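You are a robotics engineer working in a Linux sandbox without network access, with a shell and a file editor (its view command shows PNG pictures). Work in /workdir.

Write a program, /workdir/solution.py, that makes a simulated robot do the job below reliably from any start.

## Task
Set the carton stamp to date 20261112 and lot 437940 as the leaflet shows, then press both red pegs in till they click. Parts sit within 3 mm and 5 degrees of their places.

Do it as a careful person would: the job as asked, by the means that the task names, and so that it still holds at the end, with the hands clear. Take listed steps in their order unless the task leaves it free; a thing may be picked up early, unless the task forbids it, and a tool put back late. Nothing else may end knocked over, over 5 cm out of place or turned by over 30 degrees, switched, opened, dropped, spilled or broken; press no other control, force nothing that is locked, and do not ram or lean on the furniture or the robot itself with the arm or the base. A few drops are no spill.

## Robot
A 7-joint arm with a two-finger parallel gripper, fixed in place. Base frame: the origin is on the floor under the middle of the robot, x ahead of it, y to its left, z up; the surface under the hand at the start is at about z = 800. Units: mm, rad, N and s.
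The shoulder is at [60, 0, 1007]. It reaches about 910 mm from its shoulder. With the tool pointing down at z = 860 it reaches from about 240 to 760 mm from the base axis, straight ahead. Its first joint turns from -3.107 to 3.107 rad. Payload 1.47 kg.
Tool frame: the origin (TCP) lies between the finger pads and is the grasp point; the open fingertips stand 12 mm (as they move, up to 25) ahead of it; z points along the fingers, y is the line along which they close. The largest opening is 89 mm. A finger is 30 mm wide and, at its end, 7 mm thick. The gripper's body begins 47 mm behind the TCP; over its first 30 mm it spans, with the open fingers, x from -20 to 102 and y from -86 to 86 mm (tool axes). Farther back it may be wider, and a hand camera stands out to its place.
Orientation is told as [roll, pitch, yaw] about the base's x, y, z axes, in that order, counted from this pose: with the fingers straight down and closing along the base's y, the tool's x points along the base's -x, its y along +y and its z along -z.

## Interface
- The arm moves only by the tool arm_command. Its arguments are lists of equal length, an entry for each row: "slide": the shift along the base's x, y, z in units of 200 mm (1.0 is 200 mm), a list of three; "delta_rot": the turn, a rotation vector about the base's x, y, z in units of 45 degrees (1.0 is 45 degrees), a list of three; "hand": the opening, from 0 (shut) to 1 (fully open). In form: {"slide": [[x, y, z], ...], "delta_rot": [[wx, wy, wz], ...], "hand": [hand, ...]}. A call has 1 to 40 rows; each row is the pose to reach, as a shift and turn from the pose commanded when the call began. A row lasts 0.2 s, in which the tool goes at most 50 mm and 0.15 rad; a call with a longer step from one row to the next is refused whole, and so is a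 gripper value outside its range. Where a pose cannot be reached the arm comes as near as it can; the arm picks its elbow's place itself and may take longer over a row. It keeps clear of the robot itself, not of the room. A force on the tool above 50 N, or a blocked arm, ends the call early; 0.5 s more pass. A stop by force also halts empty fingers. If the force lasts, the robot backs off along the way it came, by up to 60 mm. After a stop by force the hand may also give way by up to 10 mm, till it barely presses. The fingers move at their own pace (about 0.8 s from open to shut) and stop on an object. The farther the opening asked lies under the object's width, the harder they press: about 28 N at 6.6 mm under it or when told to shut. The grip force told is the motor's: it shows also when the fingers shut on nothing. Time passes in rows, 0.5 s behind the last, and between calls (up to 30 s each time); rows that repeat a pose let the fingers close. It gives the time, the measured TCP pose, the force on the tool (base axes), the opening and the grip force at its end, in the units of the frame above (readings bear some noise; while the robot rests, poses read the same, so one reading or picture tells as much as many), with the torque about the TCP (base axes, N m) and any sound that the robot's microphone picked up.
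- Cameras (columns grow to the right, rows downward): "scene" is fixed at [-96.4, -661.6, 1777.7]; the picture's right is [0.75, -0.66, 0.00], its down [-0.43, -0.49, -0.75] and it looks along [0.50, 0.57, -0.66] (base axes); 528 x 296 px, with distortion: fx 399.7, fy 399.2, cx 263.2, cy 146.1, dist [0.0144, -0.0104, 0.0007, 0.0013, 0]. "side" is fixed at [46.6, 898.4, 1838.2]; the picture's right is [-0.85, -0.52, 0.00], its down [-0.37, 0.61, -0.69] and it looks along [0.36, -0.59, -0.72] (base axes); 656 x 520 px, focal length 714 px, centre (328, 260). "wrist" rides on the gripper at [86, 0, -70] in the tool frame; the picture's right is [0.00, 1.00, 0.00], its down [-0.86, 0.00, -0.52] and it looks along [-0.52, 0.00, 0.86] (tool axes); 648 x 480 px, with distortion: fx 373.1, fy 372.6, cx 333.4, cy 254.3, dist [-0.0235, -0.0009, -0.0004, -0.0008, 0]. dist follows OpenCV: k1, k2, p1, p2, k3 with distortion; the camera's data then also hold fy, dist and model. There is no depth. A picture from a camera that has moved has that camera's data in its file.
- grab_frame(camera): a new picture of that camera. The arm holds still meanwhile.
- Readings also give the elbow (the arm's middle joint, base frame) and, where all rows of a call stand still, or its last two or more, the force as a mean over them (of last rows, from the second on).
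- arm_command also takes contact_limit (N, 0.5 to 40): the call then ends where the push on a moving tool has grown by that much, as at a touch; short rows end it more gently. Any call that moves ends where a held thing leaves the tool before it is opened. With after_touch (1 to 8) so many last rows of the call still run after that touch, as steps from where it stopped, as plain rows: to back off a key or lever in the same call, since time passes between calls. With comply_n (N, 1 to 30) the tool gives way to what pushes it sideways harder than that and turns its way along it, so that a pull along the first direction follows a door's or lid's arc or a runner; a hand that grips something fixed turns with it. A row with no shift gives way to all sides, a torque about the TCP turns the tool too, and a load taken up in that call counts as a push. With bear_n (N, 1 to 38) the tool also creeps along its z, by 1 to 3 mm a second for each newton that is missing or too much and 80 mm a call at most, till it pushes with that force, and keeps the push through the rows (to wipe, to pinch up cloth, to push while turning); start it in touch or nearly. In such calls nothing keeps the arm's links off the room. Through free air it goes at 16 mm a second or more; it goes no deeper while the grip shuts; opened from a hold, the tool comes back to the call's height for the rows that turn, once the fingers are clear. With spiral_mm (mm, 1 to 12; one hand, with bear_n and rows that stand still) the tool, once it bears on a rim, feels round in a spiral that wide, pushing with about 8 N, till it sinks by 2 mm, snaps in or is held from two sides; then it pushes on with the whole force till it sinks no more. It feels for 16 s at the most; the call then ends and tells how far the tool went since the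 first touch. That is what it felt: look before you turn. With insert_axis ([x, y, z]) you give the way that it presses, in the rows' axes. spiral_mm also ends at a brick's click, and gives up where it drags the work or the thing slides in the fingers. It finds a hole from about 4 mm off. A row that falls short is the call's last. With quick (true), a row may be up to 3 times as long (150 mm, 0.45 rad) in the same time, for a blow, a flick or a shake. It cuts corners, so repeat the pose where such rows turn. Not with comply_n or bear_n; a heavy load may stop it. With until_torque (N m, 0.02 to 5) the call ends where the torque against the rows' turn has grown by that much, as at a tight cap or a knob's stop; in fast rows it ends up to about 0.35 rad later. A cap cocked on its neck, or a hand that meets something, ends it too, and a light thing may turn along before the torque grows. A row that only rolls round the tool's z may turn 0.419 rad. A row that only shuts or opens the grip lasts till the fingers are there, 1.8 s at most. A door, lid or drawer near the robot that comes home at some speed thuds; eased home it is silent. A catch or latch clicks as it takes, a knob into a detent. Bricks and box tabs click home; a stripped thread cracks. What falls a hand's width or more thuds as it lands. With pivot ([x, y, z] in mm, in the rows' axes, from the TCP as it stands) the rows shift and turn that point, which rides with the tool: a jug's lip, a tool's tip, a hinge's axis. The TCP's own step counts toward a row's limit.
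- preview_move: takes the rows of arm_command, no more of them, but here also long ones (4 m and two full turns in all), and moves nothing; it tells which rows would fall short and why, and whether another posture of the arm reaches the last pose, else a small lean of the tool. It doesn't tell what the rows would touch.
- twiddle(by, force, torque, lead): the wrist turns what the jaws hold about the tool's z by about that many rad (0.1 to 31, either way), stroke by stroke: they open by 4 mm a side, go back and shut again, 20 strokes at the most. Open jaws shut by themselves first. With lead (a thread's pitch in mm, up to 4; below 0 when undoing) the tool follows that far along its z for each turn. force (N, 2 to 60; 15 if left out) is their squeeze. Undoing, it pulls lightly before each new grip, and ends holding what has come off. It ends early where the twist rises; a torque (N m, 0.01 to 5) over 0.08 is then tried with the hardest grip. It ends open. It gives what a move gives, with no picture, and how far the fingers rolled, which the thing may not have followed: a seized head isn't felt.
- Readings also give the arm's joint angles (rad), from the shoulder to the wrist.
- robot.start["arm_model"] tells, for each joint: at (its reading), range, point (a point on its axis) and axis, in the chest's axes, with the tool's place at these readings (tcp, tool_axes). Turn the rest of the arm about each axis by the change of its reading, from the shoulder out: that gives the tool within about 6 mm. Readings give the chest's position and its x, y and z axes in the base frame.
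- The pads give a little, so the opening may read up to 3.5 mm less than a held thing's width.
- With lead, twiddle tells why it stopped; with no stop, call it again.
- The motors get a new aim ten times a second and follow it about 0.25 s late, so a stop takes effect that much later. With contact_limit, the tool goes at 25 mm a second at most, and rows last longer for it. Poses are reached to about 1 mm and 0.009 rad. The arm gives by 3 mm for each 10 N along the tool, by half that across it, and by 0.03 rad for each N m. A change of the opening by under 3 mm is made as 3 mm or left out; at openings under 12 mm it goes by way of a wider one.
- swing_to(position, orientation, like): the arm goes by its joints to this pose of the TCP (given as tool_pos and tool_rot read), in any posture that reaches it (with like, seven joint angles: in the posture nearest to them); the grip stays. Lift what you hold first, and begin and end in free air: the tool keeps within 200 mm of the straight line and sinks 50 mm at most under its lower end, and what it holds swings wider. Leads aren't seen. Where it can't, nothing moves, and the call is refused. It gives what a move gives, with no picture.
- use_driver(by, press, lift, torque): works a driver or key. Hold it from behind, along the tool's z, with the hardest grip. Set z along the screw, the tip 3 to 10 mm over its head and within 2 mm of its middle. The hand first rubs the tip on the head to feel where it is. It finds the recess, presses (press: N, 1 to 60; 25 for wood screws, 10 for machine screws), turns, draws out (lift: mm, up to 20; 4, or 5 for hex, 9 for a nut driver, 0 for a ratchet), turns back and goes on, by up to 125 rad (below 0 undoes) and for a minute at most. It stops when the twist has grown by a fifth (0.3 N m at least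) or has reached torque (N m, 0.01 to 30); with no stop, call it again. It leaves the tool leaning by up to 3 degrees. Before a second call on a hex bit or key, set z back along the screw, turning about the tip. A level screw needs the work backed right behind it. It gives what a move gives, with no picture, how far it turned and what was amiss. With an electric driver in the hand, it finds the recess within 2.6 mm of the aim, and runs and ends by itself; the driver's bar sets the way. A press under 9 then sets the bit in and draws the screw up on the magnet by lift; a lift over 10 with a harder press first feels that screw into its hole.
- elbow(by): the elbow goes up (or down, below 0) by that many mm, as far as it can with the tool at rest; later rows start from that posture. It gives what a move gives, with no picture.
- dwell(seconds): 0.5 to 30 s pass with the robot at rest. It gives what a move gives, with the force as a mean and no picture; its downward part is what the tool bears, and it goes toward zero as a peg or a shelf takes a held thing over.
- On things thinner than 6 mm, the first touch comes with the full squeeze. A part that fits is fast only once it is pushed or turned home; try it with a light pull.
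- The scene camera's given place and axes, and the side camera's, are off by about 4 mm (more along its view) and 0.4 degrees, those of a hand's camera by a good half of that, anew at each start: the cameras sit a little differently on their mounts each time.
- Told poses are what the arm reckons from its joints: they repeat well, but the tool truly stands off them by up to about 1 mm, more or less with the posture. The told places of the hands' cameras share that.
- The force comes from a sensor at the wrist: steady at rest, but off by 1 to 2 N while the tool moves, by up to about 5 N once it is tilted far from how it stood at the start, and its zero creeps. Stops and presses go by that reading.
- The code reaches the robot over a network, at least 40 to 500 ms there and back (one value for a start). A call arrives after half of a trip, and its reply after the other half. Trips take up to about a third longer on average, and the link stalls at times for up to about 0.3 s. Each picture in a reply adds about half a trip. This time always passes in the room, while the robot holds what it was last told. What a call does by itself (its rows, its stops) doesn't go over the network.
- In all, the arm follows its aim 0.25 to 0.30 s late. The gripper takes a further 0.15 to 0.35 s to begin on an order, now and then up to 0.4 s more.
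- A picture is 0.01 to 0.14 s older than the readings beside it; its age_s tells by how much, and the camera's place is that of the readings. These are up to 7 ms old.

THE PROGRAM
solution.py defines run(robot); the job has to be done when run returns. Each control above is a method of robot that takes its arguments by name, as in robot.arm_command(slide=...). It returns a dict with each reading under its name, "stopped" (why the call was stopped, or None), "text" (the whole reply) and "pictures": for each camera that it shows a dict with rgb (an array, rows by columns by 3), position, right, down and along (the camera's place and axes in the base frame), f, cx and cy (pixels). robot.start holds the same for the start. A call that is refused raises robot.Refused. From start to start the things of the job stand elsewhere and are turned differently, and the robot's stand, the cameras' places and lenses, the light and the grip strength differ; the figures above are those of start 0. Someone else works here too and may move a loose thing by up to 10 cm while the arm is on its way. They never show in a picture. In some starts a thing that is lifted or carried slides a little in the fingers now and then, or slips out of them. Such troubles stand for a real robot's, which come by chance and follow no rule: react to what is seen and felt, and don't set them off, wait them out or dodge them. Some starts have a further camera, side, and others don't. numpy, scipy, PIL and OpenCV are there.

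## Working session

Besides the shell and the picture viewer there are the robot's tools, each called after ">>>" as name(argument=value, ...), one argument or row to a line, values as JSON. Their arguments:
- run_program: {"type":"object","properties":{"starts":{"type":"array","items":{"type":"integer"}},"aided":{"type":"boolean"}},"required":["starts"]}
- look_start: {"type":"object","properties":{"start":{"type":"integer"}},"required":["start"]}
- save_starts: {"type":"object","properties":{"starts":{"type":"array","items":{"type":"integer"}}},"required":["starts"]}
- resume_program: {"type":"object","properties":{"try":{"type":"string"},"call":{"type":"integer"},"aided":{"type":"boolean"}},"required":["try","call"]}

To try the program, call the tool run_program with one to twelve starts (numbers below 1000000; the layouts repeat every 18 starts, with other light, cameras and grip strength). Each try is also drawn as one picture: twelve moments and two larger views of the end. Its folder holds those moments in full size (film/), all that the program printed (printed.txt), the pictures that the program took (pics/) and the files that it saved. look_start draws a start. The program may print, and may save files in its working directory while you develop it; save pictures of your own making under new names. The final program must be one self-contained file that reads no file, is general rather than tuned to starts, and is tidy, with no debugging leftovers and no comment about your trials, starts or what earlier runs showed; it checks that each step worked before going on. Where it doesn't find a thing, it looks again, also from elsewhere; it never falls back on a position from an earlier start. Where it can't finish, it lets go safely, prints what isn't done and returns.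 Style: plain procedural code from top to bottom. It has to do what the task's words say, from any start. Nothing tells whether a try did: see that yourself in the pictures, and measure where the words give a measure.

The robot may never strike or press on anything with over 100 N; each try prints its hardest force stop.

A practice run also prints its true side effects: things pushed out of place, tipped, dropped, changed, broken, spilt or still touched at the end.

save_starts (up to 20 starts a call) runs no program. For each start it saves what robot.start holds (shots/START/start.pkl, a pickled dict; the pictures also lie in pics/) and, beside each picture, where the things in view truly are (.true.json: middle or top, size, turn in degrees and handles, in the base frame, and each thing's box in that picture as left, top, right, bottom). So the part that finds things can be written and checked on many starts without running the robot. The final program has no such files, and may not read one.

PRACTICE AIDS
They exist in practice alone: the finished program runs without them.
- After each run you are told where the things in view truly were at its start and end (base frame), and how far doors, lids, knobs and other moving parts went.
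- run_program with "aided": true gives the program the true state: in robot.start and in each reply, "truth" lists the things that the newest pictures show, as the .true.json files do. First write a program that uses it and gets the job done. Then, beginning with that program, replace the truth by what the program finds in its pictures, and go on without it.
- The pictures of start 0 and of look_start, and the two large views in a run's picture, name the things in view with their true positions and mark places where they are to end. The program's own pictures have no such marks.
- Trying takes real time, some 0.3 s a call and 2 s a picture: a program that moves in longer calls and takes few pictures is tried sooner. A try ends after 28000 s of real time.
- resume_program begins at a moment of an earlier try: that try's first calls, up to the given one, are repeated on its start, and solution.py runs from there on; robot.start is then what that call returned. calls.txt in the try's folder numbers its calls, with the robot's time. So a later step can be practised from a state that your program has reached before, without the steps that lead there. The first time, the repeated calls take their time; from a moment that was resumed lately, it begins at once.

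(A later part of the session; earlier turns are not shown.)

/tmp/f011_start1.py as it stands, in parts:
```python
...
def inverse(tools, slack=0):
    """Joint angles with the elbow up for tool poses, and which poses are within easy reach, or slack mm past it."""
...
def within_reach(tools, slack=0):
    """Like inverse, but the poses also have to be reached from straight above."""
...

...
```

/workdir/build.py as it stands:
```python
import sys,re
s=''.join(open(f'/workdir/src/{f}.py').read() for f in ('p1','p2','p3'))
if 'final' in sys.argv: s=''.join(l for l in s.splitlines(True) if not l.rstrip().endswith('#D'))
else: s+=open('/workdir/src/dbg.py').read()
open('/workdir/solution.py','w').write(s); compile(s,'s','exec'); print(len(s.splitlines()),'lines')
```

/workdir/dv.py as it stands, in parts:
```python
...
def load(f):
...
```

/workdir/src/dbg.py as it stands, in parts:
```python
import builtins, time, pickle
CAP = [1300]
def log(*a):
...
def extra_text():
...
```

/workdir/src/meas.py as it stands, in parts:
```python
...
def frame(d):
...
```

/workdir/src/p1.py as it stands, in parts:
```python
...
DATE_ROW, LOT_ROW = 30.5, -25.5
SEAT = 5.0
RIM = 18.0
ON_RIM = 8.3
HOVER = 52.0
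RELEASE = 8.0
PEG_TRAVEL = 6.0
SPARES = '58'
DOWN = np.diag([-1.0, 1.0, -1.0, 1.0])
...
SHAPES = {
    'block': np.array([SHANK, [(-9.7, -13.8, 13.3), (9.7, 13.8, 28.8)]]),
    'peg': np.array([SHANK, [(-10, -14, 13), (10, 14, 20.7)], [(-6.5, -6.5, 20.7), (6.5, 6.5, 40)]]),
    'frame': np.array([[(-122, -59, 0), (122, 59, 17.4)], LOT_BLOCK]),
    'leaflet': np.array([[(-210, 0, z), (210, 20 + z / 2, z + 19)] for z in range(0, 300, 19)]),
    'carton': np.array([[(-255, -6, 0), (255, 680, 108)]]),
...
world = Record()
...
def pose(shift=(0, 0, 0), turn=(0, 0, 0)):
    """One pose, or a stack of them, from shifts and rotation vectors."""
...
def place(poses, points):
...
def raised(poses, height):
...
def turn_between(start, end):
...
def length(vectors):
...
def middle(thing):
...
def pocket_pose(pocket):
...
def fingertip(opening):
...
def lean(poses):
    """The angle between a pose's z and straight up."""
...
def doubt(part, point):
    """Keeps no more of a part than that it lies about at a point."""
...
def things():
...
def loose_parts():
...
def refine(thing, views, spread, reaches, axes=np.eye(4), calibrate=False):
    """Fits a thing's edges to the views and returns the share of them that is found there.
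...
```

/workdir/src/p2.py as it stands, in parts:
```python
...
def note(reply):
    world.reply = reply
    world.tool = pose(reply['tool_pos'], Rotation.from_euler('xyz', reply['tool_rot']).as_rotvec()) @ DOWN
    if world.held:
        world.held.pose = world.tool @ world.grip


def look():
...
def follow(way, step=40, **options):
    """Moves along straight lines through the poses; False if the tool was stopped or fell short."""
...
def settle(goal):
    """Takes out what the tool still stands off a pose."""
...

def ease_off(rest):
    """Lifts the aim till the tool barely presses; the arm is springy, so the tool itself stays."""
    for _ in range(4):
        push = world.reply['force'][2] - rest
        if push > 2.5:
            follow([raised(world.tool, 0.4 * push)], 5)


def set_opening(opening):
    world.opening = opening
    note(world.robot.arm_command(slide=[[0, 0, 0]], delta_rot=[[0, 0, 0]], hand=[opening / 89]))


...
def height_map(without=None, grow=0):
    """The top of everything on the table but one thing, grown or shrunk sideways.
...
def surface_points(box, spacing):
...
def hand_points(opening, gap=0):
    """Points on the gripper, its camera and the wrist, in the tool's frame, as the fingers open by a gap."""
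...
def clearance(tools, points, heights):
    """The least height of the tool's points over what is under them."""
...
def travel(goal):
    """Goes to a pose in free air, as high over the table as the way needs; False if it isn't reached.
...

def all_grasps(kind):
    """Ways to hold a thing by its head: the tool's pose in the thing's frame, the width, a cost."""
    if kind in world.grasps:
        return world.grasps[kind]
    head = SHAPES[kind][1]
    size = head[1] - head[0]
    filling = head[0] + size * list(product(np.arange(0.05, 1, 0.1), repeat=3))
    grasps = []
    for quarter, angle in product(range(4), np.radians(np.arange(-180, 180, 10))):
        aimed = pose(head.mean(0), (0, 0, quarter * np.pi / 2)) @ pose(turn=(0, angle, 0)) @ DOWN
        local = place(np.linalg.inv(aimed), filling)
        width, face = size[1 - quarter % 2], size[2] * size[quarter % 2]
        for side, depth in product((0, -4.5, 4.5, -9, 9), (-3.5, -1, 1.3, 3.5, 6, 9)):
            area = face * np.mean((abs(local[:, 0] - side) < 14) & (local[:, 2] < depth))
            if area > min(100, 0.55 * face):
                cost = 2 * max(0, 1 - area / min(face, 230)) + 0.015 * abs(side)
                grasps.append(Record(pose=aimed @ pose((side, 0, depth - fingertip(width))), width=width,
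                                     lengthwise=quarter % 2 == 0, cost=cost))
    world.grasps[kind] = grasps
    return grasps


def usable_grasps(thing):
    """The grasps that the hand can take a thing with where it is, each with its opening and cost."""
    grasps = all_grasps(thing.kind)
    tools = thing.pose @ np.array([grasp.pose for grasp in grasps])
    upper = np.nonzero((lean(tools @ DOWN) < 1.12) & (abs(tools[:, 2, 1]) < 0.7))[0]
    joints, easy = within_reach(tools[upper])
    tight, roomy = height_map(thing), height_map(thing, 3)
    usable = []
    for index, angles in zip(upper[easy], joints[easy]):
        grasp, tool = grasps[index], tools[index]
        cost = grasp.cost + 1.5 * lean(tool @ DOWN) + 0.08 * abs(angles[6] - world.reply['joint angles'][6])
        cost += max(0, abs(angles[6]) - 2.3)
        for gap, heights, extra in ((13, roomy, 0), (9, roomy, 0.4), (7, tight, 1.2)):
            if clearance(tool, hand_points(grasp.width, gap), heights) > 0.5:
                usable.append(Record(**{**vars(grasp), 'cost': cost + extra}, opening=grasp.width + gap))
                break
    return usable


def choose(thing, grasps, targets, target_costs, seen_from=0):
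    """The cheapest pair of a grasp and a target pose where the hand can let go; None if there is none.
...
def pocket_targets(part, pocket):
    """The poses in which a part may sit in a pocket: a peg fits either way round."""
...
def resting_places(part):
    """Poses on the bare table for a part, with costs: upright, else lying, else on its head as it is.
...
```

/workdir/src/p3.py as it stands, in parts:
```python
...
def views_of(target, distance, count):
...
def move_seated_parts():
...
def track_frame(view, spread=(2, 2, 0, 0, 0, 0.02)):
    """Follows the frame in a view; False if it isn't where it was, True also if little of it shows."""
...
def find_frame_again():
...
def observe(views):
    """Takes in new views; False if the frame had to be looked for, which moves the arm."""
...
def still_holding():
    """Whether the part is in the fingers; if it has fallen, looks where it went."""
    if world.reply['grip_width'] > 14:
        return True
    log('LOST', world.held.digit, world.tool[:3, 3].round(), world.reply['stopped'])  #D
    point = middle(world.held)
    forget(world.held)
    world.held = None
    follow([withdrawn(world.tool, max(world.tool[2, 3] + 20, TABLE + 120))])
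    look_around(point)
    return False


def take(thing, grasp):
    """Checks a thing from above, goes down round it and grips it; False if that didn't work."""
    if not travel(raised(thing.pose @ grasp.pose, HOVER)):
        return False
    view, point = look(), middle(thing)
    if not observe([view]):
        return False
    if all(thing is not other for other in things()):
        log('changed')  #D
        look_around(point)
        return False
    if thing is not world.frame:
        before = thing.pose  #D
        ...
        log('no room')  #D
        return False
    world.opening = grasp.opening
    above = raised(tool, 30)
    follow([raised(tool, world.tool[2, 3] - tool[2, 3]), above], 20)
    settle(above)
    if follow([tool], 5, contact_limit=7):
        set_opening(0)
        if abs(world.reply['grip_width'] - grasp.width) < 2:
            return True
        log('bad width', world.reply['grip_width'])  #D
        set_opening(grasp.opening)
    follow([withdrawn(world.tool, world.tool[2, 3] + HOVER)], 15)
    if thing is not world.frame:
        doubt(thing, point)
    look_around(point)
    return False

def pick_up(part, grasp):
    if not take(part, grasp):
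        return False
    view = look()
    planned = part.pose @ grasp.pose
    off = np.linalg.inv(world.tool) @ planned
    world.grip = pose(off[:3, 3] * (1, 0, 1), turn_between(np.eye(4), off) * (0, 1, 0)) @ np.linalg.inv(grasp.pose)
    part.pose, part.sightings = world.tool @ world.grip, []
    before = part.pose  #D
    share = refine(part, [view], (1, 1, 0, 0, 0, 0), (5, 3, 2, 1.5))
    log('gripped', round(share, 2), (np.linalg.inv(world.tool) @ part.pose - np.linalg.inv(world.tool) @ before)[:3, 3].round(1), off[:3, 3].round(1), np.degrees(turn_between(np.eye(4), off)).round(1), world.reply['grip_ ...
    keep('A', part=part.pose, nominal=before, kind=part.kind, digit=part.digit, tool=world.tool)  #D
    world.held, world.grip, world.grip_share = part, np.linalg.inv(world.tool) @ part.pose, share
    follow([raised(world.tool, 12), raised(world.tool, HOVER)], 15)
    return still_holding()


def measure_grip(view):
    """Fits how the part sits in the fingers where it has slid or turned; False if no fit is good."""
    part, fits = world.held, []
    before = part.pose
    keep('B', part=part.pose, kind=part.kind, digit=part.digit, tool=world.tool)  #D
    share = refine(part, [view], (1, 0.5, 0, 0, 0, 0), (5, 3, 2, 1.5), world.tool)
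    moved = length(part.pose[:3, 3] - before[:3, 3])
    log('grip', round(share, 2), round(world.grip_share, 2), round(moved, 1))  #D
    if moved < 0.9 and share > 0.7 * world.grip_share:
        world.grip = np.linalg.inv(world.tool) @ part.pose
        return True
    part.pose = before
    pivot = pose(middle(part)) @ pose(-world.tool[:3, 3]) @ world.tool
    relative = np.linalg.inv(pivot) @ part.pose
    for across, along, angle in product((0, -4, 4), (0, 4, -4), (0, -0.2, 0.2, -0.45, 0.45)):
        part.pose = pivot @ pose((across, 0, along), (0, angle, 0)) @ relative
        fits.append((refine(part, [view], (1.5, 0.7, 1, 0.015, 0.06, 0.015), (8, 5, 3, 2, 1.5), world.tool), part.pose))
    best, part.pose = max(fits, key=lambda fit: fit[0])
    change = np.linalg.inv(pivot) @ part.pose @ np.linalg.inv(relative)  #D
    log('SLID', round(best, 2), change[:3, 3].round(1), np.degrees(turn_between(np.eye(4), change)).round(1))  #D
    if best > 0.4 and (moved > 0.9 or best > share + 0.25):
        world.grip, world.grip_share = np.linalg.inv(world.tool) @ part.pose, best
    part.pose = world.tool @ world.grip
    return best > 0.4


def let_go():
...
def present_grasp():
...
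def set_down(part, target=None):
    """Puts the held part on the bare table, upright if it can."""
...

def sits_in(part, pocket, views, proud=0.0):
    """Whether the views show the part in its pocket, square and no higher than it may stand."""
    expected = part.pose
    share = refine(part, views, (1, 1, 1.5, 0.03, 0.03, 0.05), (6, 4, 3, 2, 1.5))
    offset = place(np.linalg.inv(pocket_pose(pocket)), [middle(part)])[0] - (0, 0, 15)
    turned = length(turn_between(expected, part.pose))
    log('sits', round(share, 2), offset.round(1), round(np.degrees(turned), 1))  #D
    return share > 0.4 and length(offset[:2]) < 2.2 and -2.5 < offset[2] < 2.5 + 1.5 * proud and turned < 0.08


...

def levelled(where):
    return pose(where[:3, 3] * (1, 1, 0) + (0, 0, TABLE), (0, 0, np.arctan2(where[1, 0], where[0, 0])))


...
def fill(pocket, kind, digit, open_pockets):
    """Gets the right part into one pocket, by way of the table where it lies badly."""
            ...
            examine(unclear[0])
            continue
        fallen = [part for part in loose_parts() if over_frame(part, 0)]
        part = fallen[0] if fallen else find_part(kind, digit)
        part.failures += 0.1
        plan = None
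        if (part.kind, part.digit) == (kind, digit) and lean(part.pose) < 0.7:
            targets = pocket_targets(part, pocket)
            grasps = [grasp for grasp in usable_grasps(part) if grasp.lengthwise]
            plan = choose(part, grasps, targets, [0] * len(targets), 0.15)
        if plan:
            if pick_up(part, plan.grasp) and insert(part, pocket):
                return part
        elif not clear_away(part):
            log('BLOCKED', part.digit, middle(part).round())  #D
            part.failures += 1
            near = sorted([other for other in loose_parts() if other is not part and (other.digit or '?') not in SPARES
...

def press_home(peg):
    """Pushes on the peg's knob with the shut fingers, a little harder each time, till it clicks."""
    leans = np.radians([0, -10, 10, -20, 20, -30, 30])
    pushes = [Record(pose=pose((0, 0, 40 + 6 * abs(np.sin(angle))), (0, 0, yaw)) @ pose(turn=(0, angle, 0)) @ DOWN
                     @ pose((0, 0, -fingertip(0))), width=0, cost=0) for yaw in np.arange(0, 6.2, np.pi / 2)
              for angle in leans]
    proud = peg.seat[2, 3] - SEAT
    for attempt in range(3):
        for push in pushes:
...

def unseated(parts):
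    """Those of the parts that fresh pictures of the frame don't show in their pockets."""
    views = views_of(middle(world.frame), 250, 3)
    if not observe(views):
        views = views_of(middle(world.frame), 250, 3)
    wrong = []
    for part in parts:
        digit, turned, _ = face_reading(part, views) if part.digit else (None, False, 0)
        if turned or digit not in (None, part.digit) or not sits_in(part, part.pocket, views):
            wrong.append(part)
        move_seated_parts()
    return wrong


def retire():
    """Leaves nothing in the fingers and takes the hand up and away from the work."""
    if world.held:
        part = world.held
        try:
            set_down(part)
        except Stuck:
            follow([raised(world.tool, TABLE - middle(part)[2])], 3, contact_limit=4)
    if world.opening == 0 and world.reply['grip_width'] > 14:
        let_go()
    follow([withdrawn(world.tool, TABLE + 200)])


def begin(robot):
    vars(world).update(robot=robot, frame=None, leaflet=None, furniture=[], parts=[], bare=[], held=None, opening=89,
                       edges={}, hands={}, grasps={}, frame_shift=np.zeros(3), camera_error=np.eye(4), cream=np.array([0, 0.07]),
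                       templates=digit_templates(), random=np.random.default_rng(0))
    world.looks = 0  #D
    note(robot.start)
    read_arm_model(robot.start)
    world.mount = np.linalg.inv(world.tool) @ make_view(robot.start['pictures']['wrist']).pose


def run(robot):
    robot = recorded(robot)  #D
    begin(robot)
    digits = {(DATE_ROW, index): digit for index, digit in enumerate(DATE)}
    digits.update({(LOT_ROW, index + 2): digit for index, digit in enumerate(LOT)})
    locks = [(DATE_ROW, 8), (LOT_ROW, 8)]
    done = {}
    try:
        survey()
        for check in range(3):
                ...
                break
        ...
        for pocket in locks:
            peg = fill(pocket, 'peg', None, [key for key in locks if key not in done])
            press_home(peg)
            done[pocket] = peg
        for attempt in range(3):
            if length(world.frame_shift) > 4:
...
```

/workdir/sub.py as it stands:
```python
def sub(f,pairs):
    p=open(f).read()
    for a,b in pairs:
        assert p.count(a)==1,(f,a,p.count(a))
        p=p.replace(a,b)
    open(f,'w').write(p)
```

```bash
cd /workdir && cp -r src src_013 && python3 - <<'EOF'
from sub import sub
import re
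sub('src/p1.py',[("ON_RIM = 8.3\n","ON_RIM = {'block': 8.3, 'peg': 7.0}\n"),("PEG_TRAVEL = 6.0\n","KNOB = 16.0\nHARDEST_PUSH = 43.0\n")])
s=open('src/p2.py').read()
a=s.index("def all_grasps"); b=s.index("def usable_grasps")
s=s[:a]+'''def grasps_round(box, yaw, width, shunned=np.zeros((0, 3))):
    """Ways to hold a box with the fingers closing along its y turned by a yaw, and off the shunned points.

    Each gives the tool's pose in the thing's frame, the width and a cost that grows as the pads cover less.
    """
    size = box[1] - box[0]
    filling = box[0] + size * list(product(np.arange(0.05, 1, 0.1), repeat=3))
    face = size[2] * abs(size[:2] @ (np.cos(yaw) ** 2, np.sin(yaw) ** 2))
    grasps = []
    for angle in np.radians(np.arange(-180, 180, 10)):
        aimed = pose(box.mean(0), (0, 0, yaw)) @ pose(turn=(0, angle, 0)) @ DOWN
        inside, outside = place(np.linalg.inv(aimed), filling), place(np.linalg.inv(aimed), shunned)
        for side, depth in product((0, -4.5, 4.5, -9, 9), (-3.5, -1, 1.3, 3.5, 6, 9)):
            area = face * np.mean((abs(inside[:, 0] - side) < 14) & (inside[:, 2] < depth))
            touched = (abs(outside[:, 0] - side) < 15.5) & (outside[:, 2] < depth + 0.5)
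            if area > min(100, 0.55 * face) and not touched.any():
                cost = 2 * max(0, 1 - area / min(face, 230)) + 0.015 * abs(side)
                grasps.append(Record(pose=aimed @ pose((side, 0, depth - fingertip(width))), width=width, cost=cost))
    return grasps


def all_grasps(kind):
    """Ways to hold a thing by its head or knob. A block goes into its pocket held lengthwise, a peg by its knob."""
    if kind not in world.grasps:
        head, grasps = SHAPES[kind][1], []
        for quarter in range(4):
            width = np.ptp(head[:, 1 - quarter % 2])
            grasps += [Record(**vars(grasp), inserts=kind == 'block' and quarter % 2 == 0)
                       for grasp in grasps_round(head, quarter * np.pi / 2, width)]
        for yaw in np.arange(0, 6.2, np.pi / 8) if kind == 'peg' else []:
            for grasp in grasps_round(SHAPES[kind][2], yaw, KNOB, surface_points(head, 2)):
                grasps.append(Record(pose=grasp.pose, width=KNOB, cost=grasp.cost + 0.3 * abs(np.sin(yaw)), inserts=True))
        world.grasps[kind] = grasps
    return world.grasps[kind]


'''+s[b:]
s=s.replace('''    world.reply = reply
''','''    world.reply = reply
    world.clicked |= any(sound in (reply.get('heard') or '') for sound in ('snap', 'click'))
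''')
a=s.index("def ease_off"); b=s.index("def set_opening")
s=s[:a]+'''def shift_aim(step):
    """Shifts the pose that the arm aims at, whatever holds the tool back."""
    note(world.robot.arm_command(slide=np.outer((0.5, 1), step / 200).tolist(), delta_rot=[[0, 0, 0]] * 2,
                                 hand=[world.opening / 89] * 2))


def ease_off(rest):
    """Gives way till the tool barely presses; the arm is springy, so the tool itself stays."""
    for _ in range(6):
        push = world.reply['force'] - rest
        if length(push) > 3:
            shift_aim(push * (0.2, 0.2, 0.45))
            log('ease', world.reply['tool_pos'], world.reply['force'])  #D


'''+s[b:]
open('src/p2.py','w').write(s)

s=open('src/p3.py').read()
a=s.index("def press_home"); b=s.index("def unseated")
s=s[:a]+s[b:]
a=s.index("def sits_in"); b=s.index("def levelled")
s=s[:a]+'''def sits_in(part, pocket, views):
    """Whether the views show the part square and fully down in its pocket."""
    expected = part.pose
    share = refine(part, views, (1, 1, 1.5, 0.03, 0.03, 0.05), (6, 4, 3, 2, 1.5))
    offset = place(np.linalg.inv(pocket_pose(pocket)), [middle(part)])[0] - (0, 0, 15)
    turned = length(turn_between(expected, part.pose))
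    log('sits', round(share, 2), offset.round(1), round(np.degrees(turned), 1))  #D
    return share > 0.4 and length(offset[:2]) < 2.2 and abs(offset[2]) < 2.5 and turned < 0.08


def check_again(part, pocket):
    views = views_of(middle(part), 210, 3)
    observe(views)
    move_seated_parts()
    return sits_in(part, pocket, views)


def press_home(tool, rest):
    """Pushes the held peg down harder and harder, giving way sideways, till it clicks."""
    for _ in range(26):
        push = world.reply['force'] - rest
        if world.clicked or push[2] > HARDEST_PUSH or world.tool[2, 3] < tool[2, 3] - 6 or world.reply['grip_width'] < 8:
            break
        shift_aim(np.r_[0.2 * push[:2], -np.clip((HARDEST_PUSH - push[2]) / 6, 1.8, 3)])
        log('press', (world.tool[:3, 3] - tool[:3, 3]).round(1), np.degrees(turn_between(tool, world.tool)).round(1), world.reply['force'], world.reply['torque'], extra_text())  #D
        if world.reply['stopped']:
            break


def lower_into(tool, kind, search):
    """Lowers the held part to where the tool seats it, feeling for the pocket; True if it went in."""
    above = raised(tool, RIM - SEAT + 5)
    follow([raised(tool, world.tool[2, 3] - tool[2, 3]), above], 15)
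    settle(above)
    rest, world.clicked = np.array(world.reply['force']), False
    local = lambda: (world.frame.pose[:3, :3].T @ (world.tool[:3, 3] - tool[:3, 3])).round(1)  #D
    at = local()  #D
    follow([raised(tool, -1.5)], 2.5, contact_limit=6)
    log('in', kind, at, local(), world.reply['force'], 'lean', round(np.degrees(lean(tool @ DOWN))), world.reply['grip_width'], extra_text())  #D
    for gap, rows, options in ((2, 9, {}), (ON_RIM[kind], 2, {'spiral_mm': search})):
        if world.tool[2, 3] - tool[2, 3] > gap:
            note(world.robot.arm_command(slide=[[0, 0, 0]] * rows, delta_rot=[[0, 0, 0]] * rows, hand=[0] * rows,
                                         bear_n=8, insert_axis=[0, 0, -1], **options))
            log('spiral' if options else 'bear', local(), world.reply['force'], extra_text())  #D
    entered = world.tool[2, 3] - tool[2, 3] < ON_RIM[kind]
    if entered and kind == 'peg':
        press_home(tool, rest)
    ease_off(rest)
    return world.clicked if kind == 'peg' else entered


def insert(part, pocket):
    """Sets the held part into its pocket, a peg till it clicks; where that fails, it is put on the table."""
    for attempt in range(5):
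        targets = pocket_targets(part, pocket)
        plan = choose(part, present_grasp(), raised(targets, 3), [0] * len(targets))
        if not plan:
            log('no insertion')  #D
            break
        seat = np.linalg.inv(world.frame.pose) @ raised(plan.target, -3)
        arrived = travel(raised(world.frame.pose @ seat @ np.linalg.inv(world.grip), HOVER - SEAT))
        if not still_holding():
            return False
        view = look()
        if not measure_grip(view):
            break
        before = world.frame.pose
        if not track_frame(view, (2, 2, 1, 0.003, 0.003, 0.02)):
            find_frame_again()
            if not world.held or not still_holding():
                return False
            continue
        log('frame', pocket, round(world.frame_share, 2), (world.frame.pose[:3, 3] - before[:3, 3]).round(1))  #D
        tool = world.frame.pose @ seat @ np.linalg.inv(world.grip)
        world.frame.pose = levelled(world.frame.pose)
        hand = hand_points(plan.grasp.width, RELEASE)
        if not arrived or clearance(raised(tool, 3), hand, height_map(part, -1.5)) < -1.5:
            log('no room in')  #D
            continue
        entered = lower_into(tool, part.kind, 2 + attempt)
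        if not world.clicked and not still_holding():
            return False
        if entered:
            let_go()
            part.pocket, part.seat = pocket, seat
            view = look()
            found = observe([view])
            move_seated_parts()
            if part.kind == 'peg': sits_in(part, pocket, [view])  #D
            if part.kind == 'peg' or not found or sits_in(part, pocket, [view]) or check_again(part, pocket):
                move_seated_parts()
                return True
            doubt(part, middle(part))
            return False
        follow([raised(world.tool, 15), raised(tool, HOVER - SEAT)], 10)
    if still_holding():
        set_down(part)
    return False


'''+s[b:]
open('src/p3.py','w').write(s)
sub('src/p3.py',[
("    if world.reply['grip_width'] > 14:\n        return True","    if world.reply['grip_width'] > 8:\n        return True"),
("world.opening == 0 and world.reply['grip_width'] > 14","world.opening == 0 and world.reply['grip_width'] > 8"),
('''    if not travel(raised(thing.pose @ grasp.pose, HOVER)):
        return False
''','''    if world.opening < 30:
        set_opening(36)
    if not travel(raised(thing.pose @ grasp.pose, HOVER)):
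        return False
'''),
("if abs(world.reply['grip_width'] - grasp.width) < 2:","if -3.5 < world.reply['grip_width'] - grasp.width < 2:"),
("    share = refine(part, [view], (1, 1, 0, 0, 0, 0), (5, 3, 2, 1.5))\n    log('gripped', round(share, 2),",
 "    share = refine(part, [view], (1, 1, 0, 0, 0, twist()), (5, 3, 2, 1.5))\n    log('gripped', round(share, 2), np.degrees(turn_between(before, part.pose)).round(1),"),
("def pick_up(part, grasp):",'''def twist():
    """How far the part in the fingers may be turned about its own axis: the fingers don't square a knob."""
    return 0.03 * (world.reply['grip_width'] < KNOB + 1.5)


def pick_up(part, grasp):'''),
("(1, 0.5, 0, 0, 0, 0), (5, 3, 2, 1.5), world.tool)","(1, 0.5, 0, 0, 0, twist()), (5, 3, 2, 1.5), world.tool)"),
("round(world.grip_share, 2), round(moved, 1))","round(world.grip_share, 2), round(moved, 1), np.degrees(turn_between(before, part.pose)).round(1))"),
("(1.5, 0.7, 1, 0.015, 0.06, 0.015)","(1.5, 0.7, 1, 0.015, 0.06, 0.015 + twist())"),
("if grasp.lengthwise]","if grasp.inserts]"),
('''            peg = fill(pocket, 'peg', None, [key for key in locks if key not in done])
            press_home(peg)
            done[pocket] = peg
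''','''            done[pocket] = fill(pocket, 'peg', None, [key for key in locks if key not in done])
'''),
("held=None, opening=89,","held=None, opening=89, clicked=False,"),
("    locks = [(DATE_ROW","    if PEGS_ONLY: digits = {}  #D\n    locks = [(DATE_ROW"),
])
s=open('src/dbg.py').read().replace("CAP = [1300]","PEGS_ONLY = False\nCAP = [1300]")
open('src/dbg.py','w').write(s)
s=open('build.py').read().replace("open('/workdir/solution.py'","if 'pegs' in sys.argv: s=s.replace('PEGS_ONLY = False','PEGS_ONLY = True').replace('CAP = [1300]','CAP = [450]')\nopen('/workdir/solution.py'")
open('build.py','w').write(s)
EOF
python3 build.py pegs; cat > src/t20.py <<'EOF'
import sys,pickle,builtins,time
exec(open('/workdir/solution.py').read()); REPLAY=[0]
vars(world).update(pickle.load(open('/tmp/w_'+sys.argv[1]+'.pkl','rb'))); world.grasps={}; world.hands={}
print=builtins.print
np.set_printoptions(suppress=True)
D=lambda T:round(np.degrees(lean(T@DOWN)))
p=[q for q in loose_parts() if q.kind=='peg' and q.sure][0]
t=time.time(); print(len(all_grasps('peg')),len(all_grasps('block')),time.time()-t)
t=time.time(); U=usable_grasps(p); print(len(U),time.time()-t)
for pocket in ((DATE_ROW,8),(LOT_ROW,8)):
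    T=pocket_targets(p,pocket)
    plan=choose(p,[g for g in U if g.inserts],T,[0,0],0.15)
    print(plan and (D(plan.grasp.pose),plan.grasp.cost,plan.grasp.pose.round(2)))
t=time.time(); plan=choose(p,U,*resting_places(p)); print(time.time()-t, plan and (D(p.pose@plan.grasp.pose),plan.grasp.width,plan.target.round(2)))
EOF
python3 src/t20.py 013_start10; grep -n "identify peg" runs/013_start6/trace.txt | sed -n 4,5p
```

```text
1634 lines
5572 3824 0.6150302886962891
2294 1.0803298950195312
(10, np.float64(0.7438412373016752), array([[ 0.98, -0.  ,  0.17,  1.11],
       [-0.  , -1.  , -0.  , -0.  ],
       [ 0.17,  0.  , -0.98, 49.94],
       [ 0.  ,  0.  ,  0.  ,  1.  ]]))
(10, np.float64(0.7438412373016752), array([[ 0.98, -0.  ,  0.17,  1.11],
       [-0.  , -1.  , -0.  , -0.  ],
       [ 0.17,  0.  , -0.98, 49.94],
       [ 0.  ,  0.  ,  0.  ,  1.  ]]))
0.25494885444641113 (0, np.float64(20.0), array([[  1.,   0.,   0., 560.],
       [  0.,   1.,   0., -70.],
       [  0.,   0.,   1., 800.],
       [  0.,   0.,   0.,   1.]]))
152:661s L108 identify peg None 0.0 [0.62 0.62 0.27 0.27 0.2 ] [580.3 542.7 809.9] [-1.   -0.   -0.03]
156:676s L112 identify peg None 0.0 [0.66 0.65 0.42 0.38 0.24] [580.2 542.7 810.1] [-1.    0.   -0.02]
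```

```bash
cd /workdir && cat > src/t21.py <<'EOF'
import sys,pickle,builtins,time
exec(open('/workdir/solution.py').read()); REPLAY=[0]
vars(world).update(pickle.load(open('/tmp/w_'+sys.argv[1]+'.pkl','rb'))); world.grasps={}; world.hands={}
print=builtins.print
np.set_printoptions(suppress=True)
D=lambda T:round(np.degrees(lean(T@DOWN)))
p=[q for q in loose_parts() if q.kind=='peg'][0]
print(p.pose.round(2),p.known)
t=time.time(); U=usable_grasps(p); print(len(U),time.time()-t)
t=time.time(); plan=choose(p,U,*resting_places(p)); print(time.time()-t, plan and (D(p.pose@plan.grasp.pose),plan.grasp.width,(p.pose@plan.grasp.pose).round(2),plan.target.round(2)))
EOF
python3 src/t21.py 013_start6
```

```text
[[  0.03  -0.63  -0.78 591.97]
 [ -0.02  -0.78   0.63 533.29]
 [ -1.    -0.    -0.03 810.36]
 [  0.     0.     0.     1.  ]] True
0 0.6334762573242188
0.05143547058105469 None
```

```bash
cd /workdir && cat >> src/t21.py <<'EOF'
G=all_grasps('peg'); tools=p.pose@np.array([g.pose for g in G])
up=(lean(tools@DOWN)<1.12)&(abs(tools[:,2,1])<.7)
h=height_map(p)
from collections import defaultdict
R=defaultdict(list)
for sl in (0,8):
  j,e=within_reach(tools[up],sl); j0,e0=inverse(tools[up],sl)
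  print('slack',sl,up.sum(),e.sum(),e0.sum())
  for i,a,b in zip(np.nonzero(up)[0],e,e0):
    if b: R[(sl,round(np.degrees(np.arcsin(abs(tools[i,2,1])))),bool(a),D(tools[i]))].append([round(float(clearance(tools[i],hand_points(G[i].width,gap),h)),1) for gap in (13,7,4)])
for k in sorted(R): print(k,len(R[k]),np.max(R[k],0))
print([ (t.kind,middle(t).round()) for t in world.furniture+things() if length(middle(t)-middle(p))<300])
EOF
python3 src/t21.py 013_start6 | tail -n +7
```

```text
slack 0 720 64 64
slack 8 720 64 64
(0, 23, True, 23) 8 [-3.  -2.  -1.4]
(0, 23, True, 24) 8 [-3.  -1.9 -1.3]
(0, 23, True, 25) 8 [-6.9 -5.8 -5.2]
(0, 23, True, 31) 8 [-10.5  -9.4  -8.8]
(0, 23, True, 39) 8 [-9.8 -8.7 -8.2]
(0, 23, True, 47) 10 [-12.4 -11.3 -10.8]
(0, 23, True, 55) 14 [-11.4 -10.3  -9.7]
(8, 23, True, 23) 8 [-3.  -2.  -1.4]
(8, 23, True, 24) 8 [-3.  -1.9 -1.3]
(8, 23, True, 25) 8 [-6.9 -5.8 -5.2]
(8, 23, True, 31) 8 [-10.5  -9.4  -8.8]
(8, 23, True, 39) 8 [-9.8 -8.7 -8.2]
(8, 23, True, 47) 10 [-12.4 -11.3 -10.8]
(8, 23, True, 55) 14 [-11.4 -10.3  -9.7]
[('board', array([453., 439., 815.])), ('frame', array([623., 251., 815.])), ('leaflet', array([797., 350., 813.])), ('peg', array([580., 543., 810.])), ('block', array([571., 337., 820.])), ('block', array([589., 321., 820.])), ('block', array([607., 306., 820.])), ('block', array([625., 290., 820.])), ('block', array([643., 274., 820.])), ('block', array([333., 655., 814.])), ('block', array([661., 258., 820.])), ('block', array([570., 263., 820.])), ('block', array([588., 248., 820.]))]
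```

```bash
cd /workdir && python3 - <<'EOF'
s=open('src/p2.py').read()
a=s.index("def grasps_round"); b=s.index("def usable_grasps")
s=s[:a]+'''def grasps_round(centre, size, extra, inserts=False, shunned=np.zeros((0, 3))):
    """Ways to hold a box across its y with the fingers off the shunned points; less cover by the pads costs more."""
    filling = place(centre, size * np.array(list(product(np.arange(-0.45, 0.5, 0.1), repeat=3))))
    width, face, grasps = size[1], size[0] * size[2], []
    for angle in np.radians(np.arange(-180, 180, 10)):
        aimed = centre @ pose(turn=(0, angle, 0)) @ DOWN
        inside, outside = place(np.linalg.inv(aimed), filling), place(np.linalg.inv(aimed), shunned)
        for side, depth in product((0, -4.5, 4.5, -9, 9), (-3.5, -1, 1.3, 3.5, 6, 9)):
            area = face * np.mean((abs(inside[:, 0] - side) < 14) & (inside[:, 2] < depth))
            touched = (abs(outside[:, 0] - side) < 15.5) & (outside[:, 2] < depth + 0.5)
            if area > min(100, 0.55 * face) and not touched.any():
                cost = extra + 2 * max(0, 1 - area / min(face, 230)) + 0.015 * abs(side)
                grasps.append(Record(pose=aimed @ pose((side, 0, depth - fingertip(width))), width=width,
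                                     inserts=inserts, cost=cost))
    return grasps


def all_grasps(kind):
    """Ways to hold a thing by its head, knob or ends. A block is set in held lengthwise, a peg by its knob."""
    if kind not in world.grasps:
        head, grasps = SHAPES[kind][1], []
        for quarter in range(4):
            size = np.ptp(head, axis=0)[[quarter % 2, 1 - quarter % 2, 2]]
            grasps += grasps_round(pose(head.mean(0), (0, 0, quarter * np.pi / 2)), size, 0,
                                   kind == 'block' and quarter % 2 == 0)
        if kind == 'peg':
            for yaw in np.arange(0, 6.2, np.pi / 4):
                grasps += grasps_round(pose((0, 0, 30.3), (0, 0, yaw)), (10, KNOB, 19), 0.3 * abs(np.sin(yaw)), True,
                                       surface_points(head, 2))
        if kind in HEIGHTS:
            for roll in (-np.pi / 2, np.pi / 2):
                grasps += grasps_round(pose((0, 0, HEIGHTS[kind] / 2), (roll, 0, 0)), (12, HEIGHTS[kind], 12), 1)
        world.grasps[kind] = grasps
    return world.grasps[kind]


'''+s[b:]
open('src/p2.py','w').write(s)
from sub import sub
sub('src/p1.py',[("KNOB = 16.0\n","KNOB = 16.0\nHEIGHTS = {'block': 30.0, 'peg': 40.0}\n")])
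EOF
python3 build.py pegs; python3 src/t21.py 013_start6 | head -14;  python3 src/t20.py 013_start10
```

```text
1635 lines
[[  0.03  -0.63  -0.78 591.97]
 [ -0.02  -0.78   0.63 533.29]
 [ -1.    -0.    -0.03 810.36]
 [  0.     0.     0.     1.  ]] True
6 0.5450608730316162
0.0910346508026123 (10, 40.0, array([[  0.61,   0.78,   0.14, 573.32],
       [  0.77,  -0.63,   0.12, 543.21],
       [  0.18,   0.03,  -0.98, 832.08],
       [  0.  ,   0.  ,   0.  ,   1.  ]]), array([[  0.  ,  -0.95,  -0.3 , 594.56],
       [  0.  ,  -0.3 ,   0.95,   5.71],
       [ -1.  ,  -0.  ,   0.  , 810.  ],
       [  0.  ,   0.  ,   0.  ,   1.  ]]))
slack 0 1064 42 50
slack 8 1064 57 57
5196 5200 0.5337457656860352
1211 0.7190165519714355
(10, np.float64(0.8928702932821028), array([[ 0.98, -0.  ,  0.17,  1.11],
       [-0.  , -1.  , -0.  , -0.  ],
       [ 0.17,  0.  , -0.98, 49.89],
       [ 0.  ,  0.  ,  0.  ,  1.  ]]))
(10, np.float64(0.8928702932821028), array([[ 0.98, -0.  ,  0.17,  1.11],
       [-0.  , -1.  , -0.  , -0.  ],
       [ 0.17,  0.  , -0.98, 49.89],
       [ 0.  ,  0.  ,  0.  ,  1.  ]]))
0.18480467796325684 (0, np.float64(20.0), array([[  1.,   0.,   0., 560.],
       [  0.,   1.,   0., -70.],
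       [  0.,   0.,   1., 800.],
       [  0.,   0.,   0.,   1.]]))
```

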